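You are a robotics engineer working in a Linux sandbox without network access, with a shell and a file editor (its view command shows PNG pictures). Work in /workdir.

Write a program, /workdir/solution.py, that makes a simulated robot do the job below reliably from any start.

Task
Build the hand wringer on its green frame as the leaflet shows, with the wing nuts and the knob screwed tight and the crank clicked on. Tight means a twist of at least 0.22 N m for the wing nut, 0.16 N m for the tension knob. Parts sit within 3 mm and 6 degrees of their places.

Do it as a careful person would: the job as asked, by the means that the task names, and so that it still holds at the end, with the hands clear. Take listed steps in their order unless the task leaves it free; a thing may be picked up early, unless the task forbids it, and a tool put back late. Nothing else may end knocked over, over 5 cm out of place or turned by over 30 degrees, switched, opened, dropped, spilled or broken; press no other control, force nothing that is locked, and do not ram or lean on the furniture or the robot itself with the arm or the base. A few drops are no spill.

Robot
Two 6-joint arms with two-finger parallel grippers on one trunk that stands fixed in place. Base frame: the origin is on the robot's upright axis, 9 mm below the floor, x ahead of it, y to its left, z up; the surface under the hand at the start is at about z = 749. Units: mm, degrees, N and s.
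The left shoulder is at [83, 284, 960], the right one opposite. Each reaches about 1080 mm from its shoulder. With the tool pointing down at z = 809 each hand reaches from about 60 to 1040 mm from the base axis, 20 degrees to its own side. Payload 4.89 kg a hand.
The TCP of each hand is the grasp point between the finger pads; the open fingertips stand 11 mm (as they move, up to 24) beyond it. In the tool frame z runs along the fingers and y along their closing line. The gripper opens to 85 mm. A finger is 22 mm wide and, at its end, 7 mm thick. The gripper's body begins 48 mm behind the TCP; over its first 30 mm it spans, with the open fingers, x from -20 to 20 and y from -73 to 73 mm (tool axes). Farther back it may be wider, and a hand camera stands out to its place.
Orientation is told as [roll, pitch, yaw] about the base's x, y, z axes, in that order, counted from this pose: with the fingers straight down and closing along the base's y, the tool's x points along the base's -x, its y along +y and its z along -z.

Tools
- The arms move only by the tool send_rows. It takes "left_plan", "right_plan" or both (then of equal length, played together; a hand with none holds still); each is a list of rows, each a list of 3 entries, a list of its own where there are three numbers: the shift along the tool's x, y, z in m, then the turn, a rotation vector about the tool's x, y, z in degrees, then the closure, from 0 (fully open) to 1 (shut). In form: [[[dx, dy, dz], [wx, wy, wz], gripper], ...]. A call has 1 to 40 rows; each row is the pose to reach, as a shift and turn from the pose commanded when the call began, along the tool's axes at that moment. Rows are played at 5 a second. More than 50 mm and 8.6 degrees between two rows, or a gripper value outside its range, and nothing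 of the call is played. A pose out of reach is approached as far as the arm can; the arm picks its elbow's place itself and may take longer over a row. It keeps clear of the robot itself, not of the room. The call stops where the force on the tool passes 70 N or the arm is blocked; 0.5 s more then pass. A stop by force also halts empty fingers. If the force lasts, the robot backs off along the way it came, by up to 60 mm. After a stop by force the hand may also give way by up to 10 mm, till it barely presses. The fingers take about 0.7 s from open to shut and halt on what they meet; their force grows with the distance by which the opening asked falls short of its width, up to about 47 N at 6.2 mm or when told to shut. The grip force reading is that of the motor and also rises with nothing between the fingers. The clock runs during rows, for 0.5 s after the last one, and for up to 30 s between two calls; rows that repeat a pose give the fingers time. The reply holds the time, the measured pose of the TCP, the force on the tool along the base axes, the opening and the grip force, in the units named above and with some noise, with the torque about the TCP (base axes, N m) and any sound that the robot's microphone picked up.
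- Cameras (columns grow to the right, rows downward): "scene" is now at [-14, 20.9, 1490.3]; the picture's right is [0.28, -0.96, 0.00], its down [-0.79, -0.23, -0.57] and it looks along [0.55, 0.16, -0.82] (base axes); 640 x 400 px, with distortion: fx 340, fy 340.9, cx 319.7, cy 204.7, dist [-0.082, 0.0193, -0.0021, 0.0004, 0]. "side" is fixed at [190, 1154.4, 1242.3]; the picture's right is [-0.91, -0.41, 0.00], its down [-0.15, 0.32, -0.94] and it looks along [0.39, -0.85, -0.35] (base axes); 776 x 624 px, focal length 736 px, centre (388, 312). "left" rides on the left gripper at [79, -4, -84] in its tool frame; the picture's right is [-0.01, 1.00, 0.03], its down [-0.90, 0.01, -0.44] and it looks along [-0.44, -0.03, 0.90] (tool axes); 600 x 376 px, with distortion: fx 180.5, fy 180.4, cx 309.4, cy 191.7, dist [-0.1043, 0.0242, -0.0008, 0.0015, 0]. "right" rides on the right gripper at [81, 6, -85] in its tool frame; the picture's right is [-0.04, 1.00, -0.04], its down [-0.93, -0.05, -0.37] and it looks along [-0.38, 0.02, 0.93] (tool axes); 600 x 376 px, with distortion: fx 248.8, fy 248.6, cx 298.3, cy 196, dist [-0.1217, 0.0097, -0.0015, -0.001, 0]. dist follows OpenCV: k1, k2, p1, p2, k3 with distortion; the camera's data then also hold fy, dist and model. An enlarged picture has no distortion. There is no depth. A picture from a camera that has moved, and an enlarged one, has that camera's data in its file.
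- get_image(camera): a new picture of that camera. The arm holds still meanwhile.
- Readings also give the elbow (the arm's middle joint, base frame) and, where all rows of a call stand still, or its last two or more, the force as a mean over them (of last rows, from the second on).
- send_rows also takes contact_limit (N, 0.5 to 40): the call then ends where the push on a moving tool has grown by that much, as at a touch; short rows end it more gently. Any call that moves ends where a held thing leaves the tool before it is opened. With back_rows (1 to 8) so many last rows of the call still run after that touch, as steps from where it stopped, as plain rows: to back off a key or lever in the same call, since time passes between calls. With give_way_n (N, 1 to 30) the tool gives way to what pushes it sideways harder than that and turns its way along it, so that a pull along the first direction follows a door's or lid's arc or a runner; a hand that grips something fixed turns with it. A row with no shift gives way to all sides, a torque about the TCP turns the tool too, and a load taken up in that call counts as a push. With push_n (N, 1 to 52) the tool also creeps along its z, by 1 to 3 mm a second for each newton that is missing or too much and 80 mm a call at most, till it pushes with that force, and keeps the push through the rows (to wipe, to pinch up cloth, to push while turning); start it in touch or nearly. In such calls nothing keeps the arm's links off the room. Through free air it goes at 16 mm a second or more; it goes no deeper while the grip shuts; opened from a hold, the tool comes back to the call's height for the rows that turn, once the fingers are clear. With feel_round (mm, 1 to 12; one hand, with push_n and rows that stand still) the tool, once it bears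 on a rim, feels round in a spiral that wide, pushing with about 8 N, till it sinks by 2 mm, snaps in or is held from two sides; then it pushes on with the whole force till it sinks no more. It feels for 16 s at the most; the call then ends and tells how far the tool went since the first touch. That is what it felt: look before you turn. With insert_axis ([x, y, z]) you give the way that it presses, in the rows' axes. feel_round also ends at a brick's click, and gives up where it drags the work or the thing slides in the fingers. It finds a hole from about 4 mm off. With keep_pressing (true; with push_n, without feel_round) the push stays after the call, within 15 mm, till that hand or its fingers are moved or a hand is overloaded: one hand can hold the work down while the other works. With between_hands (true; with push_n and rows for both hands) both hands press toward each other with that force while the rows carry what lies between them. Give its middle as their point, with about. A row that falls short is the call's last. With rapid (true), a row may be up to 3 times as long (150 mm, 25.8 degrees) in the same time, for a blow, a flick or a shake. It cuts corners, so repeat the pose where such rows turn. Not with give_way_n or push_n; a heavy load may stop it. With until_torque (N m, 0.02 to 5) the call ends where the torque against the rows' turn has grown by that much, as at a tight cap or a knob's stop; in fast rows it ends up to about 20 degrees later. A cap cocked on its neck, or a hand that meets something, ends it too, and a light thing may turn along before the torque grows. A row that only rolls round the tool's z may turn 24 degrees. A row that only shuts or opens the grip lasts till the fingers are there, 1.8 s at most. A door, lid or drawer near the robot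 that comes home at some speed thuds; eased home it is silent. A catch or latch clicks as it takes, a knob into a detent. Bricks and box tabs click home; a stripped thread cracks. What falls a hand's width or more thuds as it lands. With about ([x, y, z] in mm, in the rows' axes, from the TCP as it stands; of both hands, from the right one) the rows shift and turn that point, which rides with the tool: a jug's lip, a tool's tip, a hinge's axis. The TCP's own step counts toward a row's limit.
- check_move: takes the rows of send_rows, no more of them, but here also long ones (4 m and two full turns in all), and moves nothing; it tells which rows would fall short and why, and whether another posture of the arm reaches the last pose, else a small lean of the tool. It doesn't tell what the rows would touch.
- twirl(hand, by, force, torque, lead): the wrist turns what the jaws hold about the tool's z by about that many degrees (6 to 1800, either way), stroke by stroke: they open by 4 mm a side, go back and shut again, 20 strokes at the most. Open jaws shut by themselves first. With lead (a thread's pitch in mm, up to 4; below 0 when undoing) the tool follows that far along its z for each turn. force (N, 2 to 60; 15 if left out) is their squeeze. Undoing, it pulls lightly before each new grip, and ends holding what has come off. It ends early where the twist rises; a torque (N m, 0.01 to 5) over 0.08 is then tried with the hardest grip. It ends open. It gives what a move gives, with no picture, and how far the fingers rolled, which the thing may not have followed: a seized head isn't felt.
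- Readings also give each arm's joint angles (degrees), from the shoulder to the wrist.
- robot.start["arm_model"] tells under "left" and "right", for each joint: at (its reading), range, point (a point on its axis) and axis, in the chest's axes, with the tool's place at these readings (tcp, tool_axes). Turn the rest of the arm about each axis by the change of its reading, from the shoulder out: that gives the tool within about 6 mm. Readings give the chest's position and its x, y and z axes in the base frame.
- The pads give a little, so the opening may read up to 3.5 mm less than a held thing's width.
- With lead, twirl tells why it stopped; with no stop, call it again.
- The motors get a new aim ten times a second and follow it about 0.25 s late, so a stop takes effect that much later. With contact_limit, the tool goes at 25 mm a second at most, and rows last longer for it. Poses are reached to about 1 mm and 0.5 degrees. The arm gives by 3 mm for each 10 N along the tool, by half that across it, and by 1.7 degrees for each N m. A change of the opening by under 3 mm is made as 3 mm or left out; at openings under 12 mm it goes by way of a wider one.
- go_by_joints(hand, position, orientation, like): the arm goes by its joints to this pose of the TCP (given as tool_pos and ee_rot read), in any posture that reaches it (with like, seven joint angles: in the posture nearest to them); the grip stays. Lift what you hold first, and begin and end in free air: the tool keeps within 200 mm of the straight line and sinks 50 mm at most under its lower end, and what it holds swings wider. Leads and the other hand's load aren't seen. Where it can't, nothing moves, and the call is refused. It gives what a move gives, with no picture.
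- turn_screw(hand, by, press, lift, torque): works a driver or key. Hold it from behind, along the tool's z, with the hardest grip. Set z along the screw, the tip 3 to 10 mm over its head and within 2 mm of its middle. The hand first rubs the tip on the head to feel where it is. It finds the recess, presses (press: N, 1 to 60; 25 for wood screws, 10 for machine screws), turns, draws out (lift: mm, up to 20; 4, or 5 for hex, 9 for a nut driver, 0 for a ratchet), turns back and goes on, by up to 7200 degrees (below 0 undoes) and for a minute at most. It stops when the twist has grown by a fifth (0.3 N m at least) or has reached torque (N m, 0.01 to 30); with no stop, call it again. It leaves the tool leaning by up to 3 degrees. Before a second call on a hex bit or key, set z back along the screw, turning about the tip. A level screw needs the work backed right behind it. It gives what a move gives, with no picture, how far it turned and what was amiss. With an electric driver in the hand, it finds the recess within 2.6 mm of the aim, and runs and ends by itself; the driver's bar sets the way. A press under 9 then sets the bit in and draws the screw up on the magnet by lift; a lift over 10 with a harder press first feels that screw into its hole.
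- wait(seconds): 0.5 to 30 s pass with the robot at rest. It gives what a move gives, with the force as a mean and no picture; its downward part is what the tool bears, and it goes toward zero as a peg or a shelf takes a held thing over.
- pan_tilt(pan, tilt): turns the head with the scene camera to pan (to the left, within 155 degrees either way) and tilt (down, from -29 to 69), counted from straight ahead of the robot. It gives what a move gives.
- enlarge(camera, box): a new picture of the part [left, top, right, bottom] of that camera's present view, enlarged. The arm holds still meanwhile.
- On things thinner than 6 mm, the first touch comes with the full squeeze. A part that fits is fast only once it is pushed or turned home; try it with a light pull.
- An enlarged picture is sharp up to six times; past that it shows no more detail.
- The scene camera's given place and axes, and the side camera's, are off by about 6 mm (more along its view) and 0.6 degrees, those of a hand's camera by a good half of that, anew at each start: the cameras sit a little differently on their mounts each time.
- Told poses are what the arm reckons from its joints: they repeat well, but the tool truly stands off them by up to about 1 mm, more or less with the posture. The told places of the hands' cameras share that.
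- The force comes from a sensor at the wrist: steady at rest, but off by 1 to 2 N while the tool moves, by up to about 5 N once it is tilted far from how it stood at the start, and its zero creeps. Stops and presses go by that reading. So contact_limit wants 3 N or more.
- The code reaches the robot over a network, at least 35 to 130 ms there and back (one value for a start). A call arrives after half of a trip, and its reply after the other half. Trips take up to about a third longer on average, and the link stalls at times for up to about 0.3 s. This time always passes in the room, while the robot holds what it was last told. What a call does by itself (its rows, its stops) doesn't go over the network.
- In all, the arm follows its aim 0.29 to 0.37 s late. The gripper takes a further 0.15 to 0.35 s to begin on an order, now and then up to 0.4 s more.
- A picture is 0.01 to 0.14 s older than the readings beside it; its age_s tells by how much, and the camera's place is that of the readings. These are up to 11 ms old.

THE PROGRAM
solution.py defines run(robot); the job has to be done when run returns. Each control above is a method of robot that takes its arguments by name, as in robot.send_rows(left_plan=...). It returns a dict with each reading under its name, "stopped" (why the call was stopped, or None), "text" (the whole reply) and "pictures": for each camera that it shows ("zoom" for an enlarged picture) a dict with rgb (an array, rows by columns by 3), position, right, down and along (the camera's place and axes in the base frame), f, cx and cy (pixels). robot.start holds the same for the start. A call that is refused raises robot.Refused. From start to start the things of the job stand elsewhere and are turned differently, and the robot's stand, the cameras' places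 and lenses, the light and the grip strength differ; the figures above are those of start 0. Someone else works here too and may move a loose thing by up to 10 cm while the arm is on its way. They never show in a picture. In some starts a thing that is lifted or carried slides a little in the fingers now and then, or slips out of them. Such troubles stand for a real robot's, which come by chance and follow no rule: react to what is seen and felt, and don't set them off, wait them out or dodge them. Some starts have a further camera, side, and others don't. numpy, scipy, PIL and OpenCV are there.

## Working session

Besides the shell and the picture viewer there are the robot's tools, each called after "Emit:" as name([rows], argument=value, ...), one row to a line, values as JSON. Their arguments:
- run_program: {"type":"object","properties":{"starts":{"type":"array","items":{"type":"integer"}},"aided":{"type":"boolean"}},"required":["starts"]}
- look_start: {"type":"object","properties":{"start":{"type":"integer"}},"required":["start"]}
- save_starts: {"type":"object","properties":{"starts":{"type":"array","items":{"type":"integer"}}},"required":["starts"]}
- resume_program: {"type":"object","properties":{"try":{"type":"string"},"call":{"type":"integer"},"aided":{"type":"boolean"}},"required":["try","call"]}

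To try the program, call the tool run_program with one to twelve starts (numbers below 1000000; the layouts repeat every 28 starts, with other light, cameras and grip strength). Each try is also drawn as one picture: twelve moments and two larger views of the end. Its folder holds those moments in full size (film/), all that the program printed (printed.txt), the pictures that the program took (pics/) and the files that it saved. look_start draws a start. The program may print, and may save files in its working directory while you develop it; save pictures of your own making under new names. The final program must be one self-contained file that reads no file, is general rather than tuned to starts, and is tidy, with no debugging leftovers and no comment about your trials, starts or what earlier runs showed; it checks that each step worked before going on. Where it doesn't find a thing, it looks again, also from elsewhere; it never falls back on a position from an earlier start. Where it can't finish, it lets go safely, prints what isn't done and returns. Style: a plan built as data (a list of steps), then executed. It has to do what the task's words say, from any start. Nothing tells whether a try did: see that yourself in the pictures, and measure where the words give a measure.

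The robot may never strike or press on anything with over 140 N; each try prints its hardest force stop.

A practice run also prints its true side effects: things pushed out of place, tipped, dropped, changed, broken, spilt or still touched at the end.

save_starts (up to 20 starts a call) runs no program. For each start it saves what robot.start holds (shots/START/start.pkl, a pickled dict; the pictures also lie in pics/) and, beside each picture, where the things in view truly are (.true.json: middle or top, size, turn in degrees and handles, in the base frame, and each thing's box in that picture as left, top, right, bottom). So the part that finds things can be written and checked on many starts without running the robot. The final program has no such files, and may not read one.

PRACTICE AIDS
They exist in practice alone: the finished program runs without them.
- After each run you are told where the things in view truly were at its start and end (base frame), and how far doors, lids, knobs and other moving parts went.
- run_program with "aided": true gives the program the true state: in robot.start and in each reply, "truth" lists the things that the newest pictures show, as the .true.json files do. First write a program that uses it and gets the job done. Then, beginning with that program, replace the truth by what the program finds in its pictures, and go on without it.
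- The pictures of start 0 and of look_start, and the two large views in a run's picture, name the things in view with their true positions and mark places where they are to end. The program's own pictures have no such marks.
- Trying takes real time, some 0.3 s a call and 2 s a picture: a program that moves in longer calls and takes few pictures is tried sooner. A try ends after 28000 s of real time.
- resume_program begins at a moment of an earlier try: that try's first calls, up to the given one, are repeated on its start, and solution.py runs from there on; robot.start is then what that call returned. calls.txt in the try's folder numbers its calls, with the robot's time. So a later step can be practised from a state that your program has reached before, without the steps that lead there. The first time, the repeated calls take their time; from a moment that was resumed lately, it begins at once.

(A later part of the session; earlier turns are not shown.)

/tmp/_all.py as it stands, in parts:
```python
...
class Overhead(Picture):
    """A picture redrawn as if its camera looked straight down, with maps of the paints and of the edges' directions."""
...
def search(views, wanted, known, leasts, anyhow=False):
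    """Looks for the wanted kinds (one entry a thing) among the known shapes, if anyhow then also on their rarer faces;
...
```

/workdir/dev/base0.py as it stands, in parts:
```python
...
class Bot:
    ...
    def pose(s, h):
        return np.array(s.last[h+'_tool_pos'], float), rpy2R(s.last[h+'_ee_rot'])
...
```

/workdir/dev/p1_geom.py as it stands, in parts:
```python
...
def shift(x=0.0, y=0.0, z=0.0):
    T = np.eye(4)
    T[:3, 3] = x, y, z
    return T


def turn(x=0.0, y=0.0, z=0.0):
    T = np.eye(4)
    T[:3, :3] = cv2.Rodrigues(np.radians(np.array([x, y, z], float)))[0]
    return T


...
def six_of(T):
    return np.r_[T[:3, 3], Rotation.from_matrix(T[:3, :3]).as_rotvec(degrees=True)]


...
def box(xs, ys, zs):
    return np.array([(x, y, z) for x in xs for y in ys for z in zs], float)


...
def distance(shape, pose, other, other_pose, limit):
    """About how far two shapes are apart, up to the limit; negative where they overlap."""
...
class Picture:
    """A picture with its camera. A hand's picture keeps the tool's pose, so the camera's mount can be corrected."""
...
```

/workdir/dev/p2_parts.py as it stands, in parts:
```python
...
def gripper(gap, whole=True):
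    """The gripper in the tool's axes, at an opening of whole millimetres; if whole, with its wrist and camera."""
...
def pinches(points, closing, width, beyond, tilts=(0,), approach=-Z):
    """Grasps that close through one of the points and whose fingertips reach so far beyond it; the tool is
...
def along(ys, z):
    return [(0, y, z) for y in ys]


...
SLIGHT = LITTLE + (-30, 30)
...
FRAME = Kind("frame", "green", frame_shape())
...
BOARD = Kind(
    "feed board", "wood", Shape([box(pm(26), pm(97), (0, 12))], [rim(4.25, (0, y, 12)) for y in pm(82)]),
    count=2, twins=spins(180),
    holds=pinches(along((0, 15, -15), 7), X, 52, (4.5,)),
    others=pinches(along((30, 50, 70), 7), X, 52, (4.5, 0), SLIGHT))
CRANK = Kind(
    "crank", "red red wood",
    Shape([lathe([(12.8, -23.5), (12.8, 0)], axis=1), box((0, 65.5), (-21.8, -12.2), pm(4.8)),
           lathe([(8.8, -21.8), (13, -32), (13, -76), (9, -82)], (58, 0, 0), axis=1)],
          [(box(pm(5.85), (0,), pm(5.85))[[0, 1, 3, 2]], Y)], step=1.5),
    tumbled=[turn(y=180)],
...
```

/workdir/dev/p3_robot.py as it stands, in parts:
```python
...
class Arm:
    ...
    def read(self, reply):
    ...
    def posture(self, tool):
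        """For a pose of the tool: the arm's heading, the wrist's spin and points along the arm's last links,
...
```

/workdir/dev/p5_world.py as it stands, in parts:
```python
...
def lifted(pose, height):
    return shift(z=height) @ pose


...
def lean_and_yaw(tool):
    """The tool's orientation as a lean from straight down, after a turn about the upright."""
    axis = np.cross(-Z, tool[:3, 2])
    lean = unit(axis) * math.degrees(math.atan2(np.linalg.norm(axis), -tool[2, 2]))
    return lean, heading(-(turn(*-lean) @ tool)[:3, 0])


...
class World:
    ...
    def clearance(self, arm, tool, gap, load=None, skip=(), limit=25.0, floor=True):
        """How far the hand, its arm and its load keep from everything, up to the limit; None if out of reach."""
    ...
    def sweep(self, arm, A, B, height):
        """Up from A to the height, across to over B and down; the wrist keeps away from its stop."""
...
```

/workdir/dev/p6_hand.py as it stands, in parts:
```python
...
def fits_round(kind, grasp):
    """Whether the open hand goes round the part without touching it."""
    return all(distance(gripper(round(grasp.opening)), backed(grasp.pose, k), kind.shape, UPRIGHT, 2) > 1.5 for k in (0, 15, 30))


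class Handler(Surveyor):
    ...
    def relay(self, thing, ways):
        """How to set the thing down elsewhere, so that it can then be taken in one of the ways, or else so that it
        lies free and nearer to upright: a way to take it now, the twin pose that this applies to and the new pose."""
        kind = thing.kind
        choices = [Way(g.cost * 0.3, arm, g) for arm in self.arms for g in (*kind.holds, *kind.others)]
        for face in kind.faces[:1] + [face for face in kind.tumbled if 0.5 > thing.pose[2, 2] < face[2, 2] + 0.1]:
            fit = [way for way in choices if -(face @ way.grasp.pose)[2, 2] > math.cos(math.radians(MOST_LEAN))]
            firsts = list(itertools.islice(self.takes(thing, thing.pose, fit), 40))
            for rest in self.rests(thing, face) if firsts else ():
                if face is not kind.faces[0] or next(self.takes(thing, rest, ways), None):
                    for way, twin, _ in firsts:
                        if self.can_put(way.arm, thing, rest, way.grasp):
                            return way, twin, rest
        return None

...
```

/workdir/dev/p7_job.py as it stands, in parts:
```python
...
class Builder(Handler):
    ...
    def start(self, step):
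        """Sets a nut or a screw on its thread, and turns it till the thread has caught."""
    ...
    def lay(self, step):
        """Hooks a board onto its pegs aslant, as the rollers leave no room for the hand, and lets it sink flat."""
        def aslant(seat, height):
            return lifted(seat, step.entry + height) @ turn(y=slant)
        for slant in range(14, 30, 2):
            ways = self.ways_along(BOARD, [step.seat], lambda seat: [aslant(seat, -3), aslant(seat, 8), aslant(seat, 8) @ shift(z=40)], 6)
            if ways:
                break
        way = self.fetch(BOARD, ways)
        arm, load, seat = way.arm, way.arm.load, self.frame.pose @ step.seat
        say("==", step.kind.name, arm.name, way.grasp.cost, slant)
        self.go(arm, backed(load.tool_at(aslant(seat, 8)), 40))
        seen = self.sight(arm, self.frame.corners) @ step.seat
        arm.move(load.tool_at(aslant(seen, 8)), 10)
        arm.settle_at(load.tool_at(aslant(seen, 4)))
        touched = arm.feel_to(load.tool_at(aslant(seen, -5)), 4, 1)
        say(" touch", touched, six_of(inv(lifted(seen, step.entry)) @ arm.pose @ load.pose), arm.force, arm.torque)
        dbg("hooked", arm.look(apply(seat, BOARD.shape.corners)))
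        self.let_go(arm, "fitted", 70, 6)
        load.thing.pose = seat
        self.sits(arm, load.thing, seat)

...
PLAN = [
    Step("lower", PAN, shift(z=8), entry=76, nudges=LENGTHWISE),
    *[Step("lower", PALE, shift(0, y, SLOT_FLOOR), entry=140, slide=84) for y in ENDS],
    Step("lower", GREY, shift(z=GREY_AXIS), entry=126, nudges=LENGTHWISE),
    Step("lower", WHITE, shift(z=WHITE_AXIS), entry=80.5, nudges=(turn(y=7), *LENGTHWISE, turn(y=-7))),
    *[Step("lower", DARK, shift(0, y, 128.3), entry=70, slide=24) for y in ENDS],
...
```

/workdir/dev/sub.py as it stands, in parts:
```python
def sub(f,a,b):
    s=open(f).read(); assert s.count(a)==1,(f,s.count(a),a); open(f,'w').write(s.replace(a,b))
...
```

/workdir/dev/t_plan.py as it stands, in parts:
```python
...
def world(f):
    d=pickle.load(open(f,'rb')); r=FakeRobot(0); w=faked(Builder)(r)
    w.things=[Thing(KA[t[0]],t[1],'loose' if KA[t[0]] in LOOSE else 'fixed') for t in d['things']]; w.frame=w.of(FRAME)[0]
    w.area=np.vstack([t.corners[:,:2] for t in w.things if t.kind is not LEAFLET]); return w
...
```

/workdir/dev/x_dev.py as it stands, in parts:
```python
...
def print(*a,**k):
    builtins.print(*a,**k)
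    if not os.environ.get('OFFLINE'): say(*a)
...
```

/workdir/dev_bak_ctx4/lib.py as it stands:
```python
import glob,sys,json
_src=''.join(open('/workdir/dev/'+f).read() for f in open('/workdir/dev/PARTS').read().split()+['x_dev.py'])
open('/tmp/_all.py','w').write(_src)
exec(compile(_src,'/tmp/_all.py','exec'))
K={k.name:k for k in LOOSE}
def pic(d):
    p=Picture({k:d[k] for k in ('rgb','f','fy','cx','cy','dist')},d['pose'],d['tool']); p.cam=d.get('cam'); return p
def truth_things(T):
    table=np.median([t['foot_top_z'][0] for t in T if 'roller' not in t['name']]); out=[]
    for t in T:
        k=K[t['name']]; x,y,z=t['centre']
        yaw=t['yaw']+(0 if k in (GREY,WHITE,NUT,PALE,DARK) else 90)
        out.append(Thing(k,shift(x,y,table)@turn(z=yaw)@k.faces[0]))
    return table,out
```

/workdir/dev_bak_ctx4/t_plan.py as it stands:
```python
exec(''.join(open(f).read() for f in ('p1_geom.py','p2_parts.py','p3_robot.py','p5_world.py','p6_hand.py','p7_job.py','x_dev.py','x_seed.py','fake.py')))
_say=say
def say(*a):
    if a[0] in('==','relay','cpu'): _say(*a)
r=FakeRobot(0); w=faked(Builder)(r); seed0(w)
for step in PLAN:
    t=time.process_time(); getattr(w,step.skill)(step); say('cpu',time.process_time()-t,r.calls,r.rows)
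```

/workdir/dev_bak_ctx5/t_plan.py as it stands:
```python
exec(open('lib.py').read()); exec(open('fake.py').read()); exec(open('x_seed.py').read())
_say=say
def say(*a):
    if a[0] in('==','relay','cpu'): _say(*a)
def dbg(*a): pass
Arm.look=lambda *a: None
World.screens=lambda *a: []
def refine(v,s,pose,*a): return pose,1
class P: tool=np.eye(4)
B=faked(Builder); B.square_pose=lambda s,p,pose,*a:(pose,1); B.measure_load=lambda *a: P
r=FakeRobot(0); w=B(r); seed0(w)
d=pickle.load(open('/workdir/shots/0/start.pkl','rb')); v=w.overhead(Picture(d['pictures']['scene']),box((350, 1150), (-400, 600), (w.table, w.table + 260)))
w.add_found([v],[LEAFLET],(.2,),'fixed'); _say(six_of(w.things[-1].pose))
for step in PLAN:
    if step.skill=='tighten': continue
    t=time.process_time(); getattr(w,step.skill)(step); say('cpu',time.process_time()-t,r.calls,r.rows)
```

```bash
cd /workdir/dev; cat p4_see.py p5b_survey.py; cat fake.py t_plan.py build.sh pr.sh
```

```text
# ---------------------------------------------------------------- finding things in pictures

PAINTS = {      # brightness, red over green and green over blue against the table's (logarithms), and their spreads
    "table": ((-0.15, 0.0, 0.0), (0.22, 0.03, 0.04)),
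    "green": ((-0.55, -0.42, -0.05), (0.4, 0.17, 0.11)),
    "red": ((-0.7, 0.85, -0.05), (0.45, 0.3, 0.3)),
    "brass": ((-0.35, 0.14, 0.64), (0.35, 0.1, 0.25)),
    "wood": ((-0.35, 0.21, 0.27), (0.35, 0.115, 0.14)),
    "brown": ((-0.95, 0.25, 0.05), (0.3, 0.16, 0.12)),
    "black": ((-1.2, -0.05, -0.08), (0.35, 0.1, 0.1)),
    "steel": ((-0.3, -0.05, -0.1), (0.42, 0.07, 0.07)),
    "grey": ((-0.45, -0.07, -0.14), (0.22, 0.08, 0.07)),
    "white": ((0.2, -0.045, -0.075), (0.22, 0.07, 0.06))}
LYING = (5, 5, 0.3, 0.05, 0.05, 8)        # how far the pose of a thing on the table may be off


def tones(rgb):
    r, g, b = np.moveaxis(np.log(rgb.astype(np.float32) + 8), -1, 0)
    return np.stack([(r + g + b) / 3, r - g, g - b], -1)


def likeness(colours, paint):
    middle, spread = np.float32(PAINTS[paint])
    return np.exp(-0.5 * (((colours - middle) / spread) ** 2).sum(-1))


def table_top(bare, least):
    """The convex hull of the largest patch of bare table that is at least so wide."""
    patches = cv2.morphologyEx(cv2.medianBlur(bare.astype(np.uint8), 5), cv2.MORPH_OPEN, np.ones((least, least)))
    outlines = cv2.findContours(patches, cv2.RETR_EXTERNAL, cv2.CHAIN_APPROX_SIMPLE)[0]
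    top = np.zeros(bare.shape, np.float32)
    return cv2.fillConvexPoly(top, cv2.convexHull(max(outlines, key=cv2.contourArea)), 1) if outlines else top


class Overhead(Picture):
    """A picture redrawn as if its camera looked straight down, with maps of the paints and of the edges' directions."""

    def __init__(self, picture, space, screens):
        eye, size = picture.pose[:3, 3], np.array([picture.width, picture.height])
        self.source, self.level, self.low, self.high = picture, space[:, 2].min(), space[:, :2].min(0), space[:, :2].max(0)
        seen = picture.on_level(box((0, 0.5, 1), (0, 0.5, 1), (0,))[:, :2] * size, self.level)
        self.grain = max(0.6, 1 / picture.scale(seen[4]))
        cast = eye + (space - eye) * (eye[2] - self.level) / np.maximum(eye[2] - space[:, 2:], 20)
        low = np.maximum(cast.min(0), seen.min(0))
        high = np.maximum(np.minimum(cast.max(0), seen.max(0)), low + 30)
        xs, ys = np.meshgrid(np.arange(low[0], high[0], self.grain), np.arange(high[1], low[1], -self.grain))
        ground = np.stack([xs, ys, np.full(xs.shape, self.level)], -1)
        uv = picture.project(ground.reshape(-1, 3)).reshape(xs.shape + (2,))
        super().__init__({"rgb": sample(picture.rgb, uv), "f": (eye[2] - self.level) / self.grain,
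                          "cx": (eye[0] - low[0]) / self.grain, "cy": (high[1] - eye[1]) / self.grain}, shift(*eye) @ turn(x=180))
        self.open = picture.inside(uv, 2).astype(np.float32)
        for shape, pose in screens:
            self.cover(shape, pose)
        colours = tones(cv2.GaussianBlur(self.rgb, (0, 0), 0.7))
        plain = colours[(self.open > 0) & self.within(ground) & (np.abs(colours[..., 1:] - 0.1) < 0.22).all(-1)]
        colours -= np.median(plain, axis=0) if len(plain) else 0
        like = {paint: likeness(colours, paint) for paint in PAINTS}
        rivals = 4 * like["table"] + 0.3 * np.max(list(like.values()), axis=0) + 0.01
        self.maps = {paint: like[paint] / (0.7 * like[paint] + rivals) for paint in PAINTS}
        self.top = table_top((self.open > 0) & (like["table"] > 0.07), round(12 / self.grain))
        gx, gy = (cv2.Sobel(self.smooth, cv2.CV_32F, *order, scale=1 / 8) for order in ((1, 0), (0, 1)))
        energy = (gx * gx + gy * gy).sum(-1) + 30
        self.maps["straight"] = cv2.GaussianBlur((gx * gx - gy * gy).sum(-1) / energy, (0, 0), 1)
        self.maps["slanted"] = cv2.GaussianBlur((2 * gx * gy).sum(-1) / energy, (0, 0), 1)
        neutral = np.exp(-0.5 * (((colours[..., 1:] + 0.05) / 0.15) ** 2).sum(-1))
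        self.maps["wire"] = np.maximum(self.maps["steel"], np.maximum(self.maps["black"], (1 - 30 / energy) * neutral))
        self.maps["print"] = np.clip(4 * cv2.blur(1 - 30 / energy, (round(50 / self.grain),) * 2) - 0.6, 0, 1)

    def within(self, points):
        return ((points[..., :2] >= self.low) & (points[..., :2] <= self.high)).all(-1)

    def quality(self, point):
        """How well the point shows: steep and close views are the best."""
        ray = point - self.pose[:3, 3]
        return unit(ray)[2] ** 4 * min(self.source.f[0] / np.linalg.norm(ray), 2.0)

    def outlines(self, shape, pose, origin=0, step=1):
        below = [s for s in (apply(pose, solid) for solid in shape.solids) if s[:, 2].max() < self.pose[2, 3] - 5]
        return [cv2.convexHull(((self.project(s) - origin) / step * 16).astype(np.int32)) for s in below]

    def cover(self, shape, pose):
        """Leaves out what this shape takes up."""
        taken = np.zeros(self.open.shape, np.uint8)
        for outline in self.outlines(shape, pose):
            cv2.fillConvexPoly(taken, outline, 1, shift=4)
        self.open[cv2.dilate(taken, None, iterations=math.ceil(1.5 / self.grain)) > 0] = 0

    def blots(self, kind, most):
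        """The places that look most like the kind's paint, with their strengths."""
        radius = min(kind.shape.radius, 1.5 * np.median(kind.shape.high - kind.shape.low)) / self.grain
        paint = self.maps[kind.paints.split()[0]] * self.open * (1 if kind is LEAFLET else self.top)
        blur = [cv2.blur(cv2.blur(paint, (n, n)), (n, n)) for n in (2 * round(k * radius) + 1 for k in (0.35, 1.2))]
        strength, found = blur[0] - 0.7 * blur[1], []
        while len(found) < most and strength.max() > 0.06:
            _, best, _, uv = cv2.minMaxLoc(strength)
            cv2.circle(strength, uv, round(radius), 0, -1)
            spot = self.on_level(uv, self.level + apply(kind.faces[0], kind.shape.centre)[2])[0]
            if self.within(spot):
                found.append((best, spot))
        return found

    def stencils(self, kind, pose, origin, step, size):
        """What the maps should hold where the thing has this pose."""
        paints = kind.paints.split()
        layers = {name: np.zeros((size, size), np.float32) for name in paints + ["open", "straight", "slanted"]}
        for k, outline in enumerate(self.outlines(kind.shape, pose, origin, step)):
            for name in (paints[min(k, len(paints) - 1)], "open"):
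                cv2.fillConvexPoly(layers[name], outline, 1, shift=4)
        body = layers["open"]
        ring = cv2.dilate(body, None, iterations=1 + math.ceil(4 / (step * self.grain))) - cv2.dilate(body, None)
        area = sum(layers[name].sum() for name in set(paints)) + 1e-6
        for name in set(paints):
            layers[name] = (layers[name] - 0.7 * ring * layers[name].sum() / (ring.sum() + 1e-6)) / area
        body /= body.sum() + 1e-6
        index, outline = kind.shape.edges_seen(apply(inv(pose), self.pose[:3, 3]), 250)
        points = kind.shape.points[index]
        uv = self.project(apply(pose, points))
        along = self.project(apply(pose, points + kind.shape.along[index])) - uv
        weight = np.linalg.norm(along, axis=1) * kind.shape.weight[index] * np.where(outline, 1, 0.5)
        angle = 2 * np.arctan2(along[:, 1], along[:, 0])
        u, v = np.clip(np.round((uv - origin) / step).astype(int), 0, size - 1).T
        np.add.at(layers["straight"], (v, u), -np.cos(angle) * weight / weight.sum())
        np.add.at(layers["slanted"], (v, u), -np.sin(angle) * weight / weight.sum())
        return layers

    def match(self, kind, poses, reach):
        """Slides the thing up to reach over the table from each of the poses, which share their middle. Returns,
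        for each, the best score (up to 1), the pose with it and the share of the thing that is in view."""
        step = max(1, round(min(kind.shape.radius / 45, reach / 10) / self.grain))
        uv = self.project(np.vstack([apply(pose, box(*zip(kind.shape.low, kind.shape.high))) for pose in poses]))
        slack = math.ceil(reach / self.grain / step)
        size = math.ceil((np.ptp(uv, axis=0).max() + 12 / self.grain) / step) + 4
        corner = np.round((uv.min(0) + uv.max(0) - size * step) / 2)
        across = size + 2 * slack

        def window(image):
            return cv2.warpAffine(image, np.c_[np.eye(2), slack * step - corner], (across * step,) * 2, flags=cv2.INTER_NEAREST)
        windows, shown, found = {}, window(self.open), []
        for pose in poses:
            layers = self.stencils(kind, pose, corner + (step - 1) / 2, step, size)
            for name in layers.keys() - windows.keys():
                windows[name] = cv2.resize(shown if name == "open" else window(self.maps[name]) * shown,
                                           (across, across), interpolation=cv2.INTER_AREA)
            total = sum(cv2.matchTemplate(windows[name], layer, cv2.TM_CCORR) for name, layer in layers.items() if name != "open")
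            _, score, _, (u, v) = cv2.minMaxLoc(total)
            share = (windows["open"][v:v + size, u:u + size] * layers["open"]).sum()
            mm = step / self.scale(apply(pose, kind.shape.centre))
            found.append((score / 2, shift((u - slack) * mm, (slack - v) * mm) @ pose, share))
        return found


def lying(kind, faces, spot, level):
    """The poses, all round, in which a thing may lie at the spot."""
    poses = []
    for face in faces:
        alike = sum(abs((face @ twin @ inv(face))[2, 2] - 1) < 1e-6 for twin in kind.twins)
        count = math.ceil(360 / alike / np.clip(400 / kind.shape.radius, 4, 15))
        poses += [shift(*spot, level) @ turn(z=k * 360 / alike / count) @ face for k in range(count)]
    return [pose for pose in poses if kind not in FACING or abs(heading(pose[:3, 0])) < 35]


def refine_lying(pictures, kind, pose, reaches, screens, shake=False):
    """Fits a thing that lies on the table; a round one on its side may also have rolled."""
    if kind.round and abs(pose[2, 2]) < 0.5:
        return refine(pictures, kind.shape, pose, (5, 5, 0.6, 8, 0.05, 8), reaches, screens, turn(z=heading(pose[:3, 2])), shake)
    return refine(pictures, kind.shape, pose, LYING, reaches, screens, upright(pose), shake)


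def rate(views, kind, pose):
    """How well the views bear out that the thing is there."""
    scores, shares = np.array([view.match(kind, [pose], 2.0)[0][::2] for view in views]).T
    weights = np.array([view.quality(apply(pose, kind.shape.centre)) for view in views]) * shares
    return min(1, shares.sum() / 0.8) * (scores @ weights) / (shares @ weights + 1e-6)


def overlap(shape, pose, other, other_pose):
    middle = apply(inv(other_pose) @ pose, [shape.solids[0].mean(0)])
    return other.depth(middle)[0] > -2 or distance(shape, pose, other, other_pose, 1) < -3


def sightings(views, kind, faces, screens, most):
    """Poses, with their scores, in which the views may show a thing of this kind."""
    blots = [(strength * view.quality(spot) ** 0.5, spot, view) for view in views for strength, spot in view.blots(kind, most)]
    shape, found, tried = kind.shape, [], []
    near = min(shape.radius, 60)
    for _, spot, view in sorted(blots, key=lambda blot: -blot[0]):
        if len(tried) >= 2 * most or sum(np.linalg.norm(spot - other) < near for other in tried) >= 2 \
                or any(score > 0.65 and shape.depth(apply(inv(pose), [spot]))[0] > -8 for score, pose in found):
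            continue
        tried.append(spot)
        matches = sorted(view.match(kind, lying(kind, faces, spot[:2], view.level), 0.7 * shape.radius + 8), key=lambda m: -m[0])
        best, first, _ = matches[0]
        rivals = [pose for score, pose, _ in matches if score > max(best - 0.06, 0.3)
                  and all(apart(pose, first @ twin)[1] > 50 for twin in kind.twins)]
        middle = apply(first, shape.centre)
        showing = [v for v in views if v is not view and v.source.inside(v.source.project(middle), -near * v.source.scale(middle))[0]]
        showing = [view] + sorted(showing, key=lambda v: -v.quality(middle))[:4]
        reach = 2 * max(view.grain, shape.radius / 45)
        for pose in [first] + rivals[:1]:
            pose, _ = refine_lying([v.source for v in showing], kind, pose, (reach + 2, reach, 2), screens)
            found.append((rate(showing, kind, pose), pose))
    return found


def search(views, wanted, known, leasts, anyhow=False):
    """Looks for the wanted kinds (one entry a thing) among the known shapes, if anyhow then also on their rarer faces;
    returns the kinds and poses found."""
    wanted, known, found = list(wanted), list(known), []
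    for least in leasts:
        rated = [(*seen, kind) for kind in dict.fromkeys(wanted)
                 for seen in sightings(views, kind, kind.faces + kind.tumbled * anyhow, known, wanted.count(kind) + 1 + (least < 0.5))]
        for score, pose, kind in sorted(rated, key=lambda r: -r[0]):
            if score > least - 0.06 * (kind in (GREY, WHITE)) and kind in wanted and not any(overlap(kind.shape, pose, *other) for other in known):
                wanted.remove(kind)
                known.append((kind.shape, pose))
                found.append((kind, pose, score))
                for view in views:
                    view.cover(kind.shape, pose)
    return found


# ---------------------------------------------------------------- looking round

def variety(tools):
    """How much the orientations of these poses differ, about all axes."""
    turns = np.array([tool[:3, :3] for tool in tools])
    turns -= turns.mean(0)
    return round(np.linalg.det(np.einsum("kij,kil->jl", turns, turns) + 0.01 * np.eye(3)), 9)


class Surveyor(World):
    def viewpoints(self, arm, target, length, leans=(0, 18, 36), margin=25):
        """The tool's poses from which its camera, at that length, has the target well clear of the fingers."""
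        aim = arm.mount[:3, 3] + length * np.array([-0.26, 0, 0.966])
        for yaw, lean in itertools.product(sorted(range(-150, 181, 30), key=abs), leans):
            tool = shift(*target) @ turn(z=yaw) @ turn(y=-lean) @ DOWN @ shift(*-aim)
            if self.is_clear(arm, [tool], FULL_GAP, margin) and abs(arm.posture(tool)[1]) < 160:
                yield tool

    def overhead(self, picture, space, arm=None, but=None):
        return Overhead(picture, space, self.screens(picture, arm, but))

    def find_frame(self):
        """Finds the frame and the leaflet roughly, with the head's camera."""
        for arm in self.arms:
            self.go(arm, None, FULL_GAP)
        space = box((350, 1150), (-400, 600), (self.table, self.table + 260))
        for pan, tilt in ((12, 50), (-5, 42), (25, 56)):
            self.robot.pan_tilt(pan=pan, tilt=tilt)
            view = self.overhead(Picture(self.robot.get_image(camera="scene")["pictures"]["scene"]), space)
            keep("scene", view.source)
            for kind, least in ((FRAME, 0.4), (LEAFLET, 0.28)):
                if not self.of(kind):
                    self.things += [Thing(kind, pose, "fixed") for _, pose, _ in search([view], [kind], [], (least,))]
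            if len(self.things) == 2:
                break
        if not self.of(FRAME):
            raise Trouble("the frame is not in sight")
        self.frame = self.of(FRAME)[0]

    def view_frame(self):
        """Pictures of the frame from all round, each with its arm and with the frame's pose as it shows there."""
        views = []
        for arm in self.arms:
            choice, tools = list(self.viewpoints(arm, self.frame.centre, 390, margin=40)), []
            while choice and len(tools) < 4:
                tools.append(choice.pop(int(np.argmax([variety(tools + [tool]) for tool in choice]))))
            for tool in sorted(tools, key=lambda T: arm.side * arm.posture(T)[1]):
                try:
                    self.go(arm, tool, FULL_GAP)
                except Trouble:
                    continue
                picture = arm.look(self.frame.corners, 25)
                view = self.overhead(picture, self.around(self.frame.centre, 220, STUD_TOP), arm, self.frame)
                pose, ray = view.match(FRAME, [self.frame.pose], 55)[0][1], unit(self.frame.centre - picture.pose[:3, 3])
                for depth in (0, -10, 10, -20, 20):
                    fit, support = refine([picture], FRAME.shape, shift(*ray * depth) @ pose, (8, 8, 8, 0.5, 0.5, 2),
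                                          (8, 6, 4, 3, 2, 1.5, 1), [arm.screen(picture)])
                    if support > 0.68:
                        self.frame.pose = upright(fit)
                        views.append((picture, arm, fit))
                        break
                say("frame view", arm.name, support, depth, six_of(fit))
        return views

    def calibrate(self, views):
        """Finds the frame exactly, and how each hand's camera truly sits."""
        if any(sum(arm is other for _, other, _ in views) < 2 for arm in self.arms):
            raise Trouble("the frame does not show well enough")
        hand = {id(picture): self.arms.index(arm) for picture, arm, _ in views}
        start, spread, marks = self.frame.pose, np.array([8, 8, 8, 2] + [3, 3, 3, 0.35, 0.35, 0.35] * 2), FRAME.shape.skin[::20]

        def frame_pose(x):
            return start @ motion(np.r_[x[:3], 0, 0, x[3]])

        def mount(x, k):
            return self.arms[k].told_mount @ motion(x[4 + 6 * k:10 + 6 * k])

        def in_camera(x, picture):
            return inv(picture.tool @ mount(x, hand[id(picture)])) @ frame_pose(x)

        def misfit(x):
            return np.concatenate([x / spread] + [(p.pixels(apply(in_camera(x, p), marks)) - p.project(apply(fit, marks))).ravel()
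                                                  for p, _, fit in views])
        rough = least_squares(misfit, np.zeros(len(spread)), loss="soft_l1", x_scale=spread).x
        fine = fit_edges([view[0] for view in views], FRAME.shape, lambda x, p: in_camera(rough + x, p), spread / 3, (2, 1.2, 0.8)).x
        self.frame.pose = frame_pose(rough + fine)
        for k, arm in enumerate(self.arms):
            arm.mount = mount(rough + fine, k)
        for picture, arm, _ in views:
            picture.pose = picture.tool @ arm.mount
            keep("cal", picture)
        say("calibrated", (rough + fine)[4:], np.abs(fine).max(), six_of(self.frame.pose))

    def around(self, point, reach, height=110):
        return box(pm(reach), pm(reach), (0, height)) + [point[0], point[1], self.table]

    def look_down(self, spot, length, half, turned=0):
        """A picture of the table round the spot from above, with the arm that took it, if a hand gets there."""
        target = np.r_[spot[:2], self.table]
        for arm in sorted(self.arms, key=lambda arm: np.linalg.norm(arm.shoulder - target)):
            tools = list(itertools.islice(self.viewpoints(arm, target, length, (-10, 8, 25), 30), 4 * turned + 1))
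            if tools and not arm.load and self.route(arm, arm.aim, tools[-1], FULL_GAP):
                self.go(arm, tools[-1], FULL_GAP)
                patch = shift(*target) @ turn(z=heading(tools[-1][:3, 0]))
                picture = arm.look(apply(patch, box(pm(0.6 * half), pm(half), (0,))), 0)
                keep("sweep", picture)
                return [(picture, arm)]
        return []

    def missing(self):
        return [kind for kind in LOOSE for _ in range(kind.count - len(self.of(kind)))]

    def add_found(self, views, wanted, leasts, anyhow):
        known = [(t.kind.shape, t.pose) for t in self.things if t.state != "held"]
        for kind, pose, score in search(views, wanted, known, leasts, anyhow):
            self.things.append(Thing(kind, pose))
            self.things[-1].score = score

    def take_stock(self, shots, anyhow=True):
        """Finds whatever is not yet known in the pictures, the large things first."""
        space = box((-370, 340), (-660, 620), (0, 110)) + self.frame.pose[:3, 3]
        views = [self.overhead(picture, space, arm) for picture, arm in shots]
        self.add_found(views, [kind for kind in self.missing() if kind.shape.radius > 35], (0.6, 0.47), anyhow)
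        rollers = self.of(GREY, "loose") + self.of(WHITE, "loose")
        if len(rollers) == 2 and not self.of(CRADLE):
            x, y, _ = (rollers[0].pose + rollers[1].pose)[:3, 3] / 2
            self.things.append(Thing(CRADLE, shift(x, y, self.table) @ turn(z=heading(rollers[0].pose[:3, 0])), "fixed"))
            for view in views:
                view.cover(CRADLE.shape, self.things[-1].pose)
        self.add_found(views, self.missing(), (0.5, 0.42), anyhow)

    def place_leaflet(self, shots):
        for leaflet in self.of(LEAFLET):
            space = self.around(leaflet.centre, 260, 200)
            views = [self.overhead(picture, space, arm, leaflet) for picture, arm in shots]
            for view in views:
                view.maps["print"] *= 0.1
            pivot = shift(*leaflet.centre)
            poses = [pivot @ turn(z=yaw) @ inv(pivot) @ lifted(leaflet.pose, self.table - leaflet.pose[2, 3]) for yaw in range(-10, 11, 2)]
            starts = sorted((max(view.match(LEAFLET, poses, 45), key=lambda m: m[0]) for view in views), key=lambda m: -m[0])
            fits = []
            for start in [shift(dx) @ pose for _, pose, _ in starts[:3] for dx in (0, 12)] + poses[::2]:
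                fits.append(refine([view.source for view in views], LEAFLET.shape, start, (15, 15, 0.3, 0.05, 0.05, 8),
                                   (18, 12, 8, 5, 3, 2), [(FRAME.shape, self.frame.pose)]))
                if fits[-1][1] > 0.62:
                    break
            say("leaflet", [(round(f[1], 2), six_of(f[0])[[0, 1, 5]]) for f in fits])
            leaflet.pose = max(fits, key=lambda fit: fit[1])[0]

    def scan_table(self, turned=0):
        offsets = ((-160, -400), (90, -380), (-190, -20), (170, 0), (110, 400), (-160, 380))
        return [shot for offset in offsets for shot in self.look_down(self.frame.pose[:2, 3] + offset, 470 - 70 * turned, 320, turned)]

    def survey(self):
        self.find_frame()
        views = self.view_frame()
        self.calibrate(views)
        shots = [view[:2] for view in views] + self.scan_table()
        self.place_leaflet(shots)
        self.take_stock(shots, False)
        if self.missing():
            self.take_stock(self.scan_table(1))
        self.area = np.vstack([thing.corners[:, :2] for thing in self.things if thing.kind is not LEAFLET])
        say("survey", [(t.kind.name, round(t.score, 2)) for t in self.things if getattr(t, "score", 1) < 0.5], [k.name for k in self.missing()])

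    def find_again(self, kind, spot):
        """Looks for a thing that is not where it was: round that spot first, then all over the table.
        Returns whether it is found."""
        count, half = len(self.of(kind)), kind.shape.radius + 120
        for look in (lambda: self.look_down(spot, 2 * half + 30, 1.6 * half), lambda: self.look_down(spot, 440, 400, 1),
                     self.scan_table, lambda: self.scan_table(1)):
            self.take_stock(look())
            if len(self.of(kind)) > count:
                say("found again", kind.name, self.of(kind)[-1].score, self.of(kind)[-1].centre, self.of(kind)[-1].pose[2, :3])
                return True
        return False
# offline stand-in: perfect motion, no pictures; used to test planning only
class FakeRobot:
    Refused=type('Refused',(Exception,),{})
    def __init__(s,n):
        s.start=pickle.load(open(f'/workdir/shots/{n}/start.pkl','rb')); s.state=dict(s.start); s.rows=0; s.calls=0; s.w=None; s._n=0
        s.T={}
        for a in ('left','right'):
            T=shift(*s.start[a+'_tool_pos']); T[:3,:3]=Rotation.from_euler('xyz',s.start[a+'_ee_rot'],degrees=True).as_matrix()@DOWN[:3,:3]; s.T[a]=T
    def send_rows(s,left_plan=None,right_plan=None,**k):
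        s.calls+=1
        for a,rows in (('left',left_plan),('right',right_plan)):
            if not rows: continue
            assert len(rows)<=40
            P=[np.eye(4)]+[motion(np.r_[np.array(r[0])*1000,r[1]]) for r in rows]
            for A,B in zip(P,P[1:]):
                d,an=apart(A,B); d6=six_of(inv(A)@B)
                assert d<=50.01 and (an<=8.6 or (d<.5 and an<=24 and np.linalg.norm(d6[3:5])<.3)),(d,an)
            s.rows+=len(rows); s.T[a]=s.T[a]@P[-1]
            s.state[a+'_tool_pos']=list(s.T[a][:3,3]); s.state[a+'_ee_rot']=list(Rotation.from_matrix((s.T[a]@inv(DOWN))[:3,:3]).as_euler('xyz',degrees=True))
            s.state[a+'_finger_gap']=max(85*(1-rows[-1][2]),getattr(s,'width',0))
        s.state['stopped']='touch' if k.get('contact_limit') and getattr(s,'touch',0) else None
        return dict(s.state)
    def wait(s,**k): return dict(s.state)
def faked(cls):
    class F(cls):
        def locate(s,arm,thing,*a): return True
        def pick(s,arm,thing,grasp): s.robot.width=grasp.width; super().pick(arm,thing,grasp)
        def measure_load(s,arm,also=()): return type('P',(),{'tool':np.eye(4)})
        def sight(s,arm,points): return s.frame.pose
        def sits(s,*a): return True
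        def square_pose(s,p,pose,*a): return pose,1
        def find_again(s,*a): return False
    return F
# offline planning test: python3 t_plan.py sweep.pkl...
exec(open('/workdir/dev/lib.py').read()); exec(open('/workdir/dev/fake.py').read())
_say=say; LOG=[]
def say(*a):
    if a[0]=='==': LOG.append('%s:%s%.0f'%(a[1].split()[0][:5],a[2][0],a[3])+('@%d'%a[5] if len(a)>5 and a[5] else '')+('/%d'%a[4] if 'board' in a[1] else ''))
    if a[0]=='relay': LOG.append('(R%s)'%a[2][0])
def dbg(*a): pass
Arm.look=lambda *a: None
World.screens=lambda *a: []
def refine(v,s,pose,*a): return pose,1
KA={k.name:k for k in globals().values() if isinstance(k,Kind)}
def world(f):
    d=pickle.load(open(f,'rb')); r=FakeRobot(0); w=faked(Builder)(r)
    w.things=[Thing(KA[t[0]],t[1],'loose' if KA[t[0]] in LOOSE else 'fixed') for t in d['things']]; w.frame=w.of(FRAME)[0]
    w.area=np.vstack([t.corners[:,:2] for t in w.things if t.kind is not LEAFLET]); return w
if __name__=='__main__':
  for f in sys.argv[1:]:
    w=world(f); LOG.clear(); t0=time.process_time()
    for step in PLAN:
        if step.skill=='tighten': continue
        t=time.process_time()
        try: getattr(w,step.skill)(step)
        except (Trouble,ValueError) as e:
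            LOG.append('FAIL[%s: %s]'%(step,e))
            for a in w.arms: a.load=None
        t=time.process_time()-t
        if t>8: LOG.append('cpu%d'%t)
    _say(f.split('/')[-2],[k.name for k in w.missing()],' '.join(LOG),'|',round(time.process_time()-t0),w.robot.rows)
#!/bin/bash
cd /workdir/dev
cat "$@" > ../solution.py
python3 -c "import ast;ast.parse(open('/workdir/solution.py').read())"
#!/bin/bash
# pr.sh run [grep -v pattern]
cat /workdir/runs/$1*/log.txt | sed 's/np.float64//g; s/array//g; s/  */ /g; s/\[ /[/g; s/ \]/]/g; s/stopped in row/row/; s/(left hand): //; s/(right hand): //' | cut -c1-170
```

```bash
cd /workdir/dev; cat lib.py; cat > t_x.py <<'E'
exec(open('/workdir/dev/t_plan.py').read().split("if __name__")[0])
# geometry only: built wringer, min slant for board grasps
items=[(FRAME.shape,np.eye(4))]+[(s.kind.shape,s.seat) for s in PLAN if s.kind not in (BOARD,CRANK)]
seat=shift(60,0,80)
for y in (-88,-80,-70,-50,-25,0,25,50,70,88):
    row=[]
    for tilt in (-60,-53,-45,-30,-15,0,15,30,45,53,60):
        g=pinches([(0,y,7)],X,52,(4.5,),(tilt,))
        out=[]
        for gr in g:
            best='--'
            for slant in range(0,32,2):
                ok=True
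                for h in ((0,11,19) if slant==0 else (8,19)):
                    T=lifted(seat,h)@turn(y=slant)@gr.pose
                    if min(distance(gripper(58),T,s,p,5) for s,p in items)<2: ok=False;break
                if ok: best='%2d'%slant;break
            out.append(best+(' ' if fits_round(BOARD,gr) else '!'))
        row.append(''.join(out))
    print('%4d'%y,'| '.join(row), )
print(pinches([(0,0,7)],X,52,(4.5,),(45,))[0].pose[:3,2])
E
OFFLINE=1 python3 t_x.py
```

```text
import glob,sys,json,os
os.environ["OFFLINE"]="1"
_src=''.join(open('/workdir/dev/'+f).read() for f in open('/workdir/dev/PARTS').read().split()+['x_dev.py'])
open('/tmp/_all.py','w').write(_src)
exec(compile(_src,'/tmp/_all.py','exec'))
K={k.name:k for k in LOOSE}
def pic(d):
    p=Picture({k:d[k] for k in ('rgb','f','fy','cx','cy','dist')},d['pose'],d['tool']); p.cam=d.get('cam'); return p
def truth_things(T):
    table=np.median([t['foot_top_z'][0] for t in T if 'roller' not in t['name']]); out=[]
    for t in T:
        k=K[t['name']]; x,y,z=t['centre']
        yaw=t['yaw']+(0 if k in (GREY,WHITE,NUT,PALE,DARK) else 90)
        out.append(Thing(k,shift(x,y,table)@turn(z=yaw)@k.faces[k is NUT]))
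    return table,out
def runpic(run,n,mounts):
    '''picture n of a run, with calibrated camera; mounts = [(mount,told_mount)]*2'''
    R=glob.glob(f'/workdir/runs/{run}')[0]; k=[int(l.split()[0]) for l in open(R+'/calls.txt') if l.split()[-1] in('enlarge','get_image')].index(n)
    f=[q for q in sorted(glob.glob(R+'/pics/*.png'),key=lambda q:int(q.split('/')[-1].split('_')[0])) if '/000_' not in q][k]; d=json.load(open(f[:-3]+'json')); d['rgb']=np.array(Image.open(f).convert('RGB'))
    return d
def calpic(run,n,state,hand=None):
    '''picture n of a run with its calibrated camera'''
    st=pickle.load(open(state,'rb')); d=runpic(run,n,None)
    m,tm=st['arms'][hand or 0][:2]; tool=camera_pose(d)@inv(tm)
    return Picture(d,tool@m,tool)
def crop(p,items,pts,size=300,pad=1.3):
    uv=p.project(pts); c=(uv.min(0)+uv.max(0))/2; h=np.ptp(uv,axis=0).max()/2*pad; s=size/(2*h)
    im=draw(p,items,s,False); M=np.float32([[1,0,size/2-(c[0]+.5)*s],[0,1,size/2-(c[1]+.5)*s]])
    return cv2.warpAffine(im,M,(size,size))[::-1,::-1]
KA={k.name:k for k in list(globals().values()) if isinstance(k,Kind)}
def cases(run):
    f=open(f'/workdir/runs/{run}/cases.pkl','rb')
    while True:
        try: c=pickle.load(f)
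        except EOFError: return
        c['run']=run; yield c
def casepic(c):
    p=Picture(runpic(c['run'],c['n'],None),c['cam'],c['tool'])
    return p,[(KA[n].shape,T) for n,T,s in c['things'] if s!='held']+[(gripper(round(min(max(c['gap'],0),85)),False),c['tool'])]
 -88 --!--!| --!-- | --!-- | -- -- | -- -- | -- -- | -- -- | -- -- | -- -- | -- -- | -- -- 
 -80 --!--!| --!-- | --!-- | -- -- | 22 22 | 28 28 | -- -- | -- -- | -- -- | -- -- | -- -- 
 -70 --!--!| --!-- | 30!30 | 24 24 | 22 22 | 22 22 | -- -- | -- -- | -- -- | -- -- | -- -- 
 -50 --!--!| --!-- | --!30 | 24 24 | 22 22 | 22 22 | 22 22 | -- -- | -- -- | -- -- | -- -- 
 -25 --!--!| --!-- | 30 30 | 24 24 | 22 22 | 22 22 | 22 22 | 24 24 | -- -- | -- -- | -- -- 
   0 -- -- | -- -- | 30 30 | 24 24 | 22 22 | 22 22 | 22 22 | 24 24 | 30 30 | -- -- | -- -- 
  25 -- -- | -- -- | -- -- | 24 24 | 22 22 | 22 22 | 22 22 | 24 24 | 30 30 | -- --!| --!--!
  50 -- -- | -- -- | -- -- | -- -- | 22 22 | 22 22 | 22 22 | 24 24 | 30 --!| -- --!| --!--!
  70 -- -- | -- -- | -- -- | -- -- | -- -- | 22 22 | 22 22 | 24 24 | 30 30!| -- --!| --!--!
  88 -- -- | -- -- | -- -- | -- -- | -- -- | -- -- | -- -- | -- -- | -- --!| -- --!| --!--!
[ 0.    0.71 -0.71]
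```

```bash
cd /workdir/dev; cat > t_x.py <<'E'
exec(open('/workdir/dev/lib.py').read())
import re
seen={}
for f in sorted(glob.glob('/workdir/runs/0*/sweep.pkl')):
    d=pickle.load(open(f,'rb')); n=int(re.search(r'start(\d+)',f).group(1))
    for t in d.get('things',[]):
        if t[0]=='frame': seen.setdefault(n%28,[]).append((n,six_of(t[1])[[0,1,2,5]].round().astype(int).tolist()))
for n in range(28):
    s=pickle.load(open(f'/workdir/shots/{n}/start.pkl','rb'))
    space = box((350, 1150), (-400, 600), (745, 745 + 260))
    v=Overhead(Picture(s['pictures']['scene']),space,[])
    r=search([v],[FRAME],[],(0.3,))
    print(n,[six_of(p)[[0,1,5]].round().astype(int).tolist() for _,p,_ in r],seen.get(n,''))
E
python3 t_x.py
```

```text
0 [[611, 224, -6]] [(0, [620, 218, 749, -6])]
1 [[736, 50, 6]] [(113, [743, 57, 732, 7]), (113, [748, 58, 731, 7]), (29, [748, 59, 732, 6])]
2 [[538, 218, -2]] [(114, [540, 216, 741, -2]), (30, [540, 216, 741, -3])]
3 [[568, 157, -5]] [(115, [582, 162, 737, -4])]
4 [[575, 164, -1]] [(116, [582, 169, 747, -1])]
5 [[585, 146, -5]] [(117, [572, 136, 745, -4])]
6 [[557, 216, 4]] [(118, [552, 225, 743, 5])]
7 [[731, 124, -4]] [(119, [735, 119, 744, -4])]
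8 [[649, 110, -3]] [(120, [630, 98, 748, -4])]
9 [[801, 131, 4]] [(121, [809, 124, 744, 3])]
10 [[689, 257, -4]] [(122, [706, 256, 741, -5])]
11 [[590, 217, 1]] [(123, [599, 226, 743, 2])]
12 [[663, 222, -5]] [(124, [665, 228, 750, -4])]
13 [[519, 324, 5]] 
14 [[775, 264, -4]] 
15 [[634, 126, -6]] 
16 [[490, 181, 5]] 
17 [[585, 115, -4]] 
18 [[558, 280, 1]] 
19 [[604, 250, -5]] 
20 [[770, 269, 6]] 
21 [[702, 252, -3]] 
22 [[777, 205, 6]] 
23 [[479, 200, 1]] 
24 [[506, 144, -3]] 
25 [[723, 231, 7]] 
26 [[551, 223, -1]] 
27 [[578, 192, -2]] 
```

```bash
cd /workdir/dev; cat sub.py; cat > /tmp/e.py <<'E'
from sub import *
sub('p2_parts.py',"holds=pinches(along((0, 15, -15), 7), X, 52, (4.5,)),","holds=pinches(along((0, 25, -25, 50, -50), 7), X, 52, (4.5,), SLIGHT),")
sub('p6_hand.py',"""        for face in kind.faces[:1] + [face for face in kind.tumbled if 0.5 > thing.pose[2, 2] < face[2, 2] + 0.1]:
""","""        halfway = [face for face in kind.faces[1:2] + kind.tumbled if 0.5 > thing.pose[2, 2] < face[2, 2] + 0.1]
        for face in kind.faces[:1] + sorted(halfway, key=lambda face: -face[2, 2]):
""")
sub('p7_job.py',"for slant in range(14, 30, 2):","for slant in range(20, 30, 2):")
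E
PYTHONPATH=. python3 /tmp/e.py; python3 t_plan.py ../runs/029_start29/state_cal.pkl ../runs/019_start121/sweep.pkl &
cat > t_x.py <<'E'
exec(open('/workdir/dev/t_plan.py').read().split("if __name__")[0])
w=world('../runs/029_start30/state_cal.pkl')
R=World.route
def route(s,arm,A,B,gap,load=None):
    r=R(s,arm,A,B,gap,load)
    if r is None:
        print(arm.name,A[:3,3],lean_and_yaw(A),arm.posture(A) and arm.posture(A)[:2],s.clearance(arm,A,gap,load)); print(B[:3,3],lean_and_yaw(B),arm.posture(B) and arm.posture(B)[:2],s.clearance(arm,B,gap,load),gap,load is not None)
    return r
World.route=route
for step in PLAN[:7]:
    getattr(w,step.skill)(step)
E
python3 t_x.py 2>&1 | tail -22; wait
```

```text
def sub(f,a,b):
    s=open(f).read(); assert s.count(a)==1,(f,s.count(a),a); open(f,'w').write(s.replace(a,b))
def cut(f,a,b,new):
    """replace from a up to (not including) b; b None = to the end"""
    s=open(f).read(); assert s.count(a)==1,(f,s.count(a),a); i=s.index(a); j=len(s) if b is None else s.index(b,i+1); open(f,'w').write(s[:i]+new+s[j:])
right [545.55  58.02 821.82] (array([23.02, 19.22, -0.  ]), -50.13822043711862) (23.02670327244209, -70.74244439169293) 2.564963187726576
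[693.77 204.28 802.26] (array([30.,  0., -0.]), -89.99999999999999) (28.906974467412933, -122.5220873227791) 23.288697923680402 36 True
Traceback (most recent call last):
  File "/workdir/dev/t_x.py", line 11, in <module>
    getattr(w,step.skill)(step)
    ~~~~~~~~~~~~~~~~~~~~~^^^^^^
  File "/tmp/_all.py", line 1678, in lower
    way = self.fetch(step.kind, self.ways_down(step))
  File "/tmp/_all.py", line 1552, in fetch
    self.set_down(way.arm, rest)
    ~~~~~~~~~~~~~^^^^^^^^^^^^^^^
  File "/tmp/_all.py", line 1524, in set_down
    self.bring(arm, lifted(rest, 25))
    ~~~~~~~~~~^^^^^^^^^^^^^^^^^^^^^^^
  File "/tmp/_all.py", line 1513, in bring
    self.go(arm, load.tool_at(pose))
    ~~~~~~~^^^^^^^^^^^^^^^^^^^^^^^^^
  File "/tmp/_all.py", line 1148, in go
    raise Trouble("no clear way for the %s arm" % arm.name)
Trouble: no clear way for the right arm
029_start29 [] drip:r0 pale:r5@16 pale:l2@66 grey:l0 white:l0 dark:l0@14 dark:r2@16 coil:l0 coil:r0 press:r0 gear:l0 top:l0 wing:r5 wing:r4 tensi:r2 feed:l0/22 FAIL[lay the feed board: there is no room to take the feed board] crank:r2 | 22 1987Traceback (most recent call last):
  File "/workdir/dev/t_plan.py", line 22, in <module>
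    try: getattr(w,step.skill)(step)
         ~~~~~~~~~~~~~~~~~~~~~^^^^^^
  File "/tmp/_all.py", line 1786, in slide_on
    square, grey = self.frame.pose @ step.seat, self.of(GREY)[0]
                                                ~~~~~~~~~~~~~^^^
IndexError: list index out of range
```

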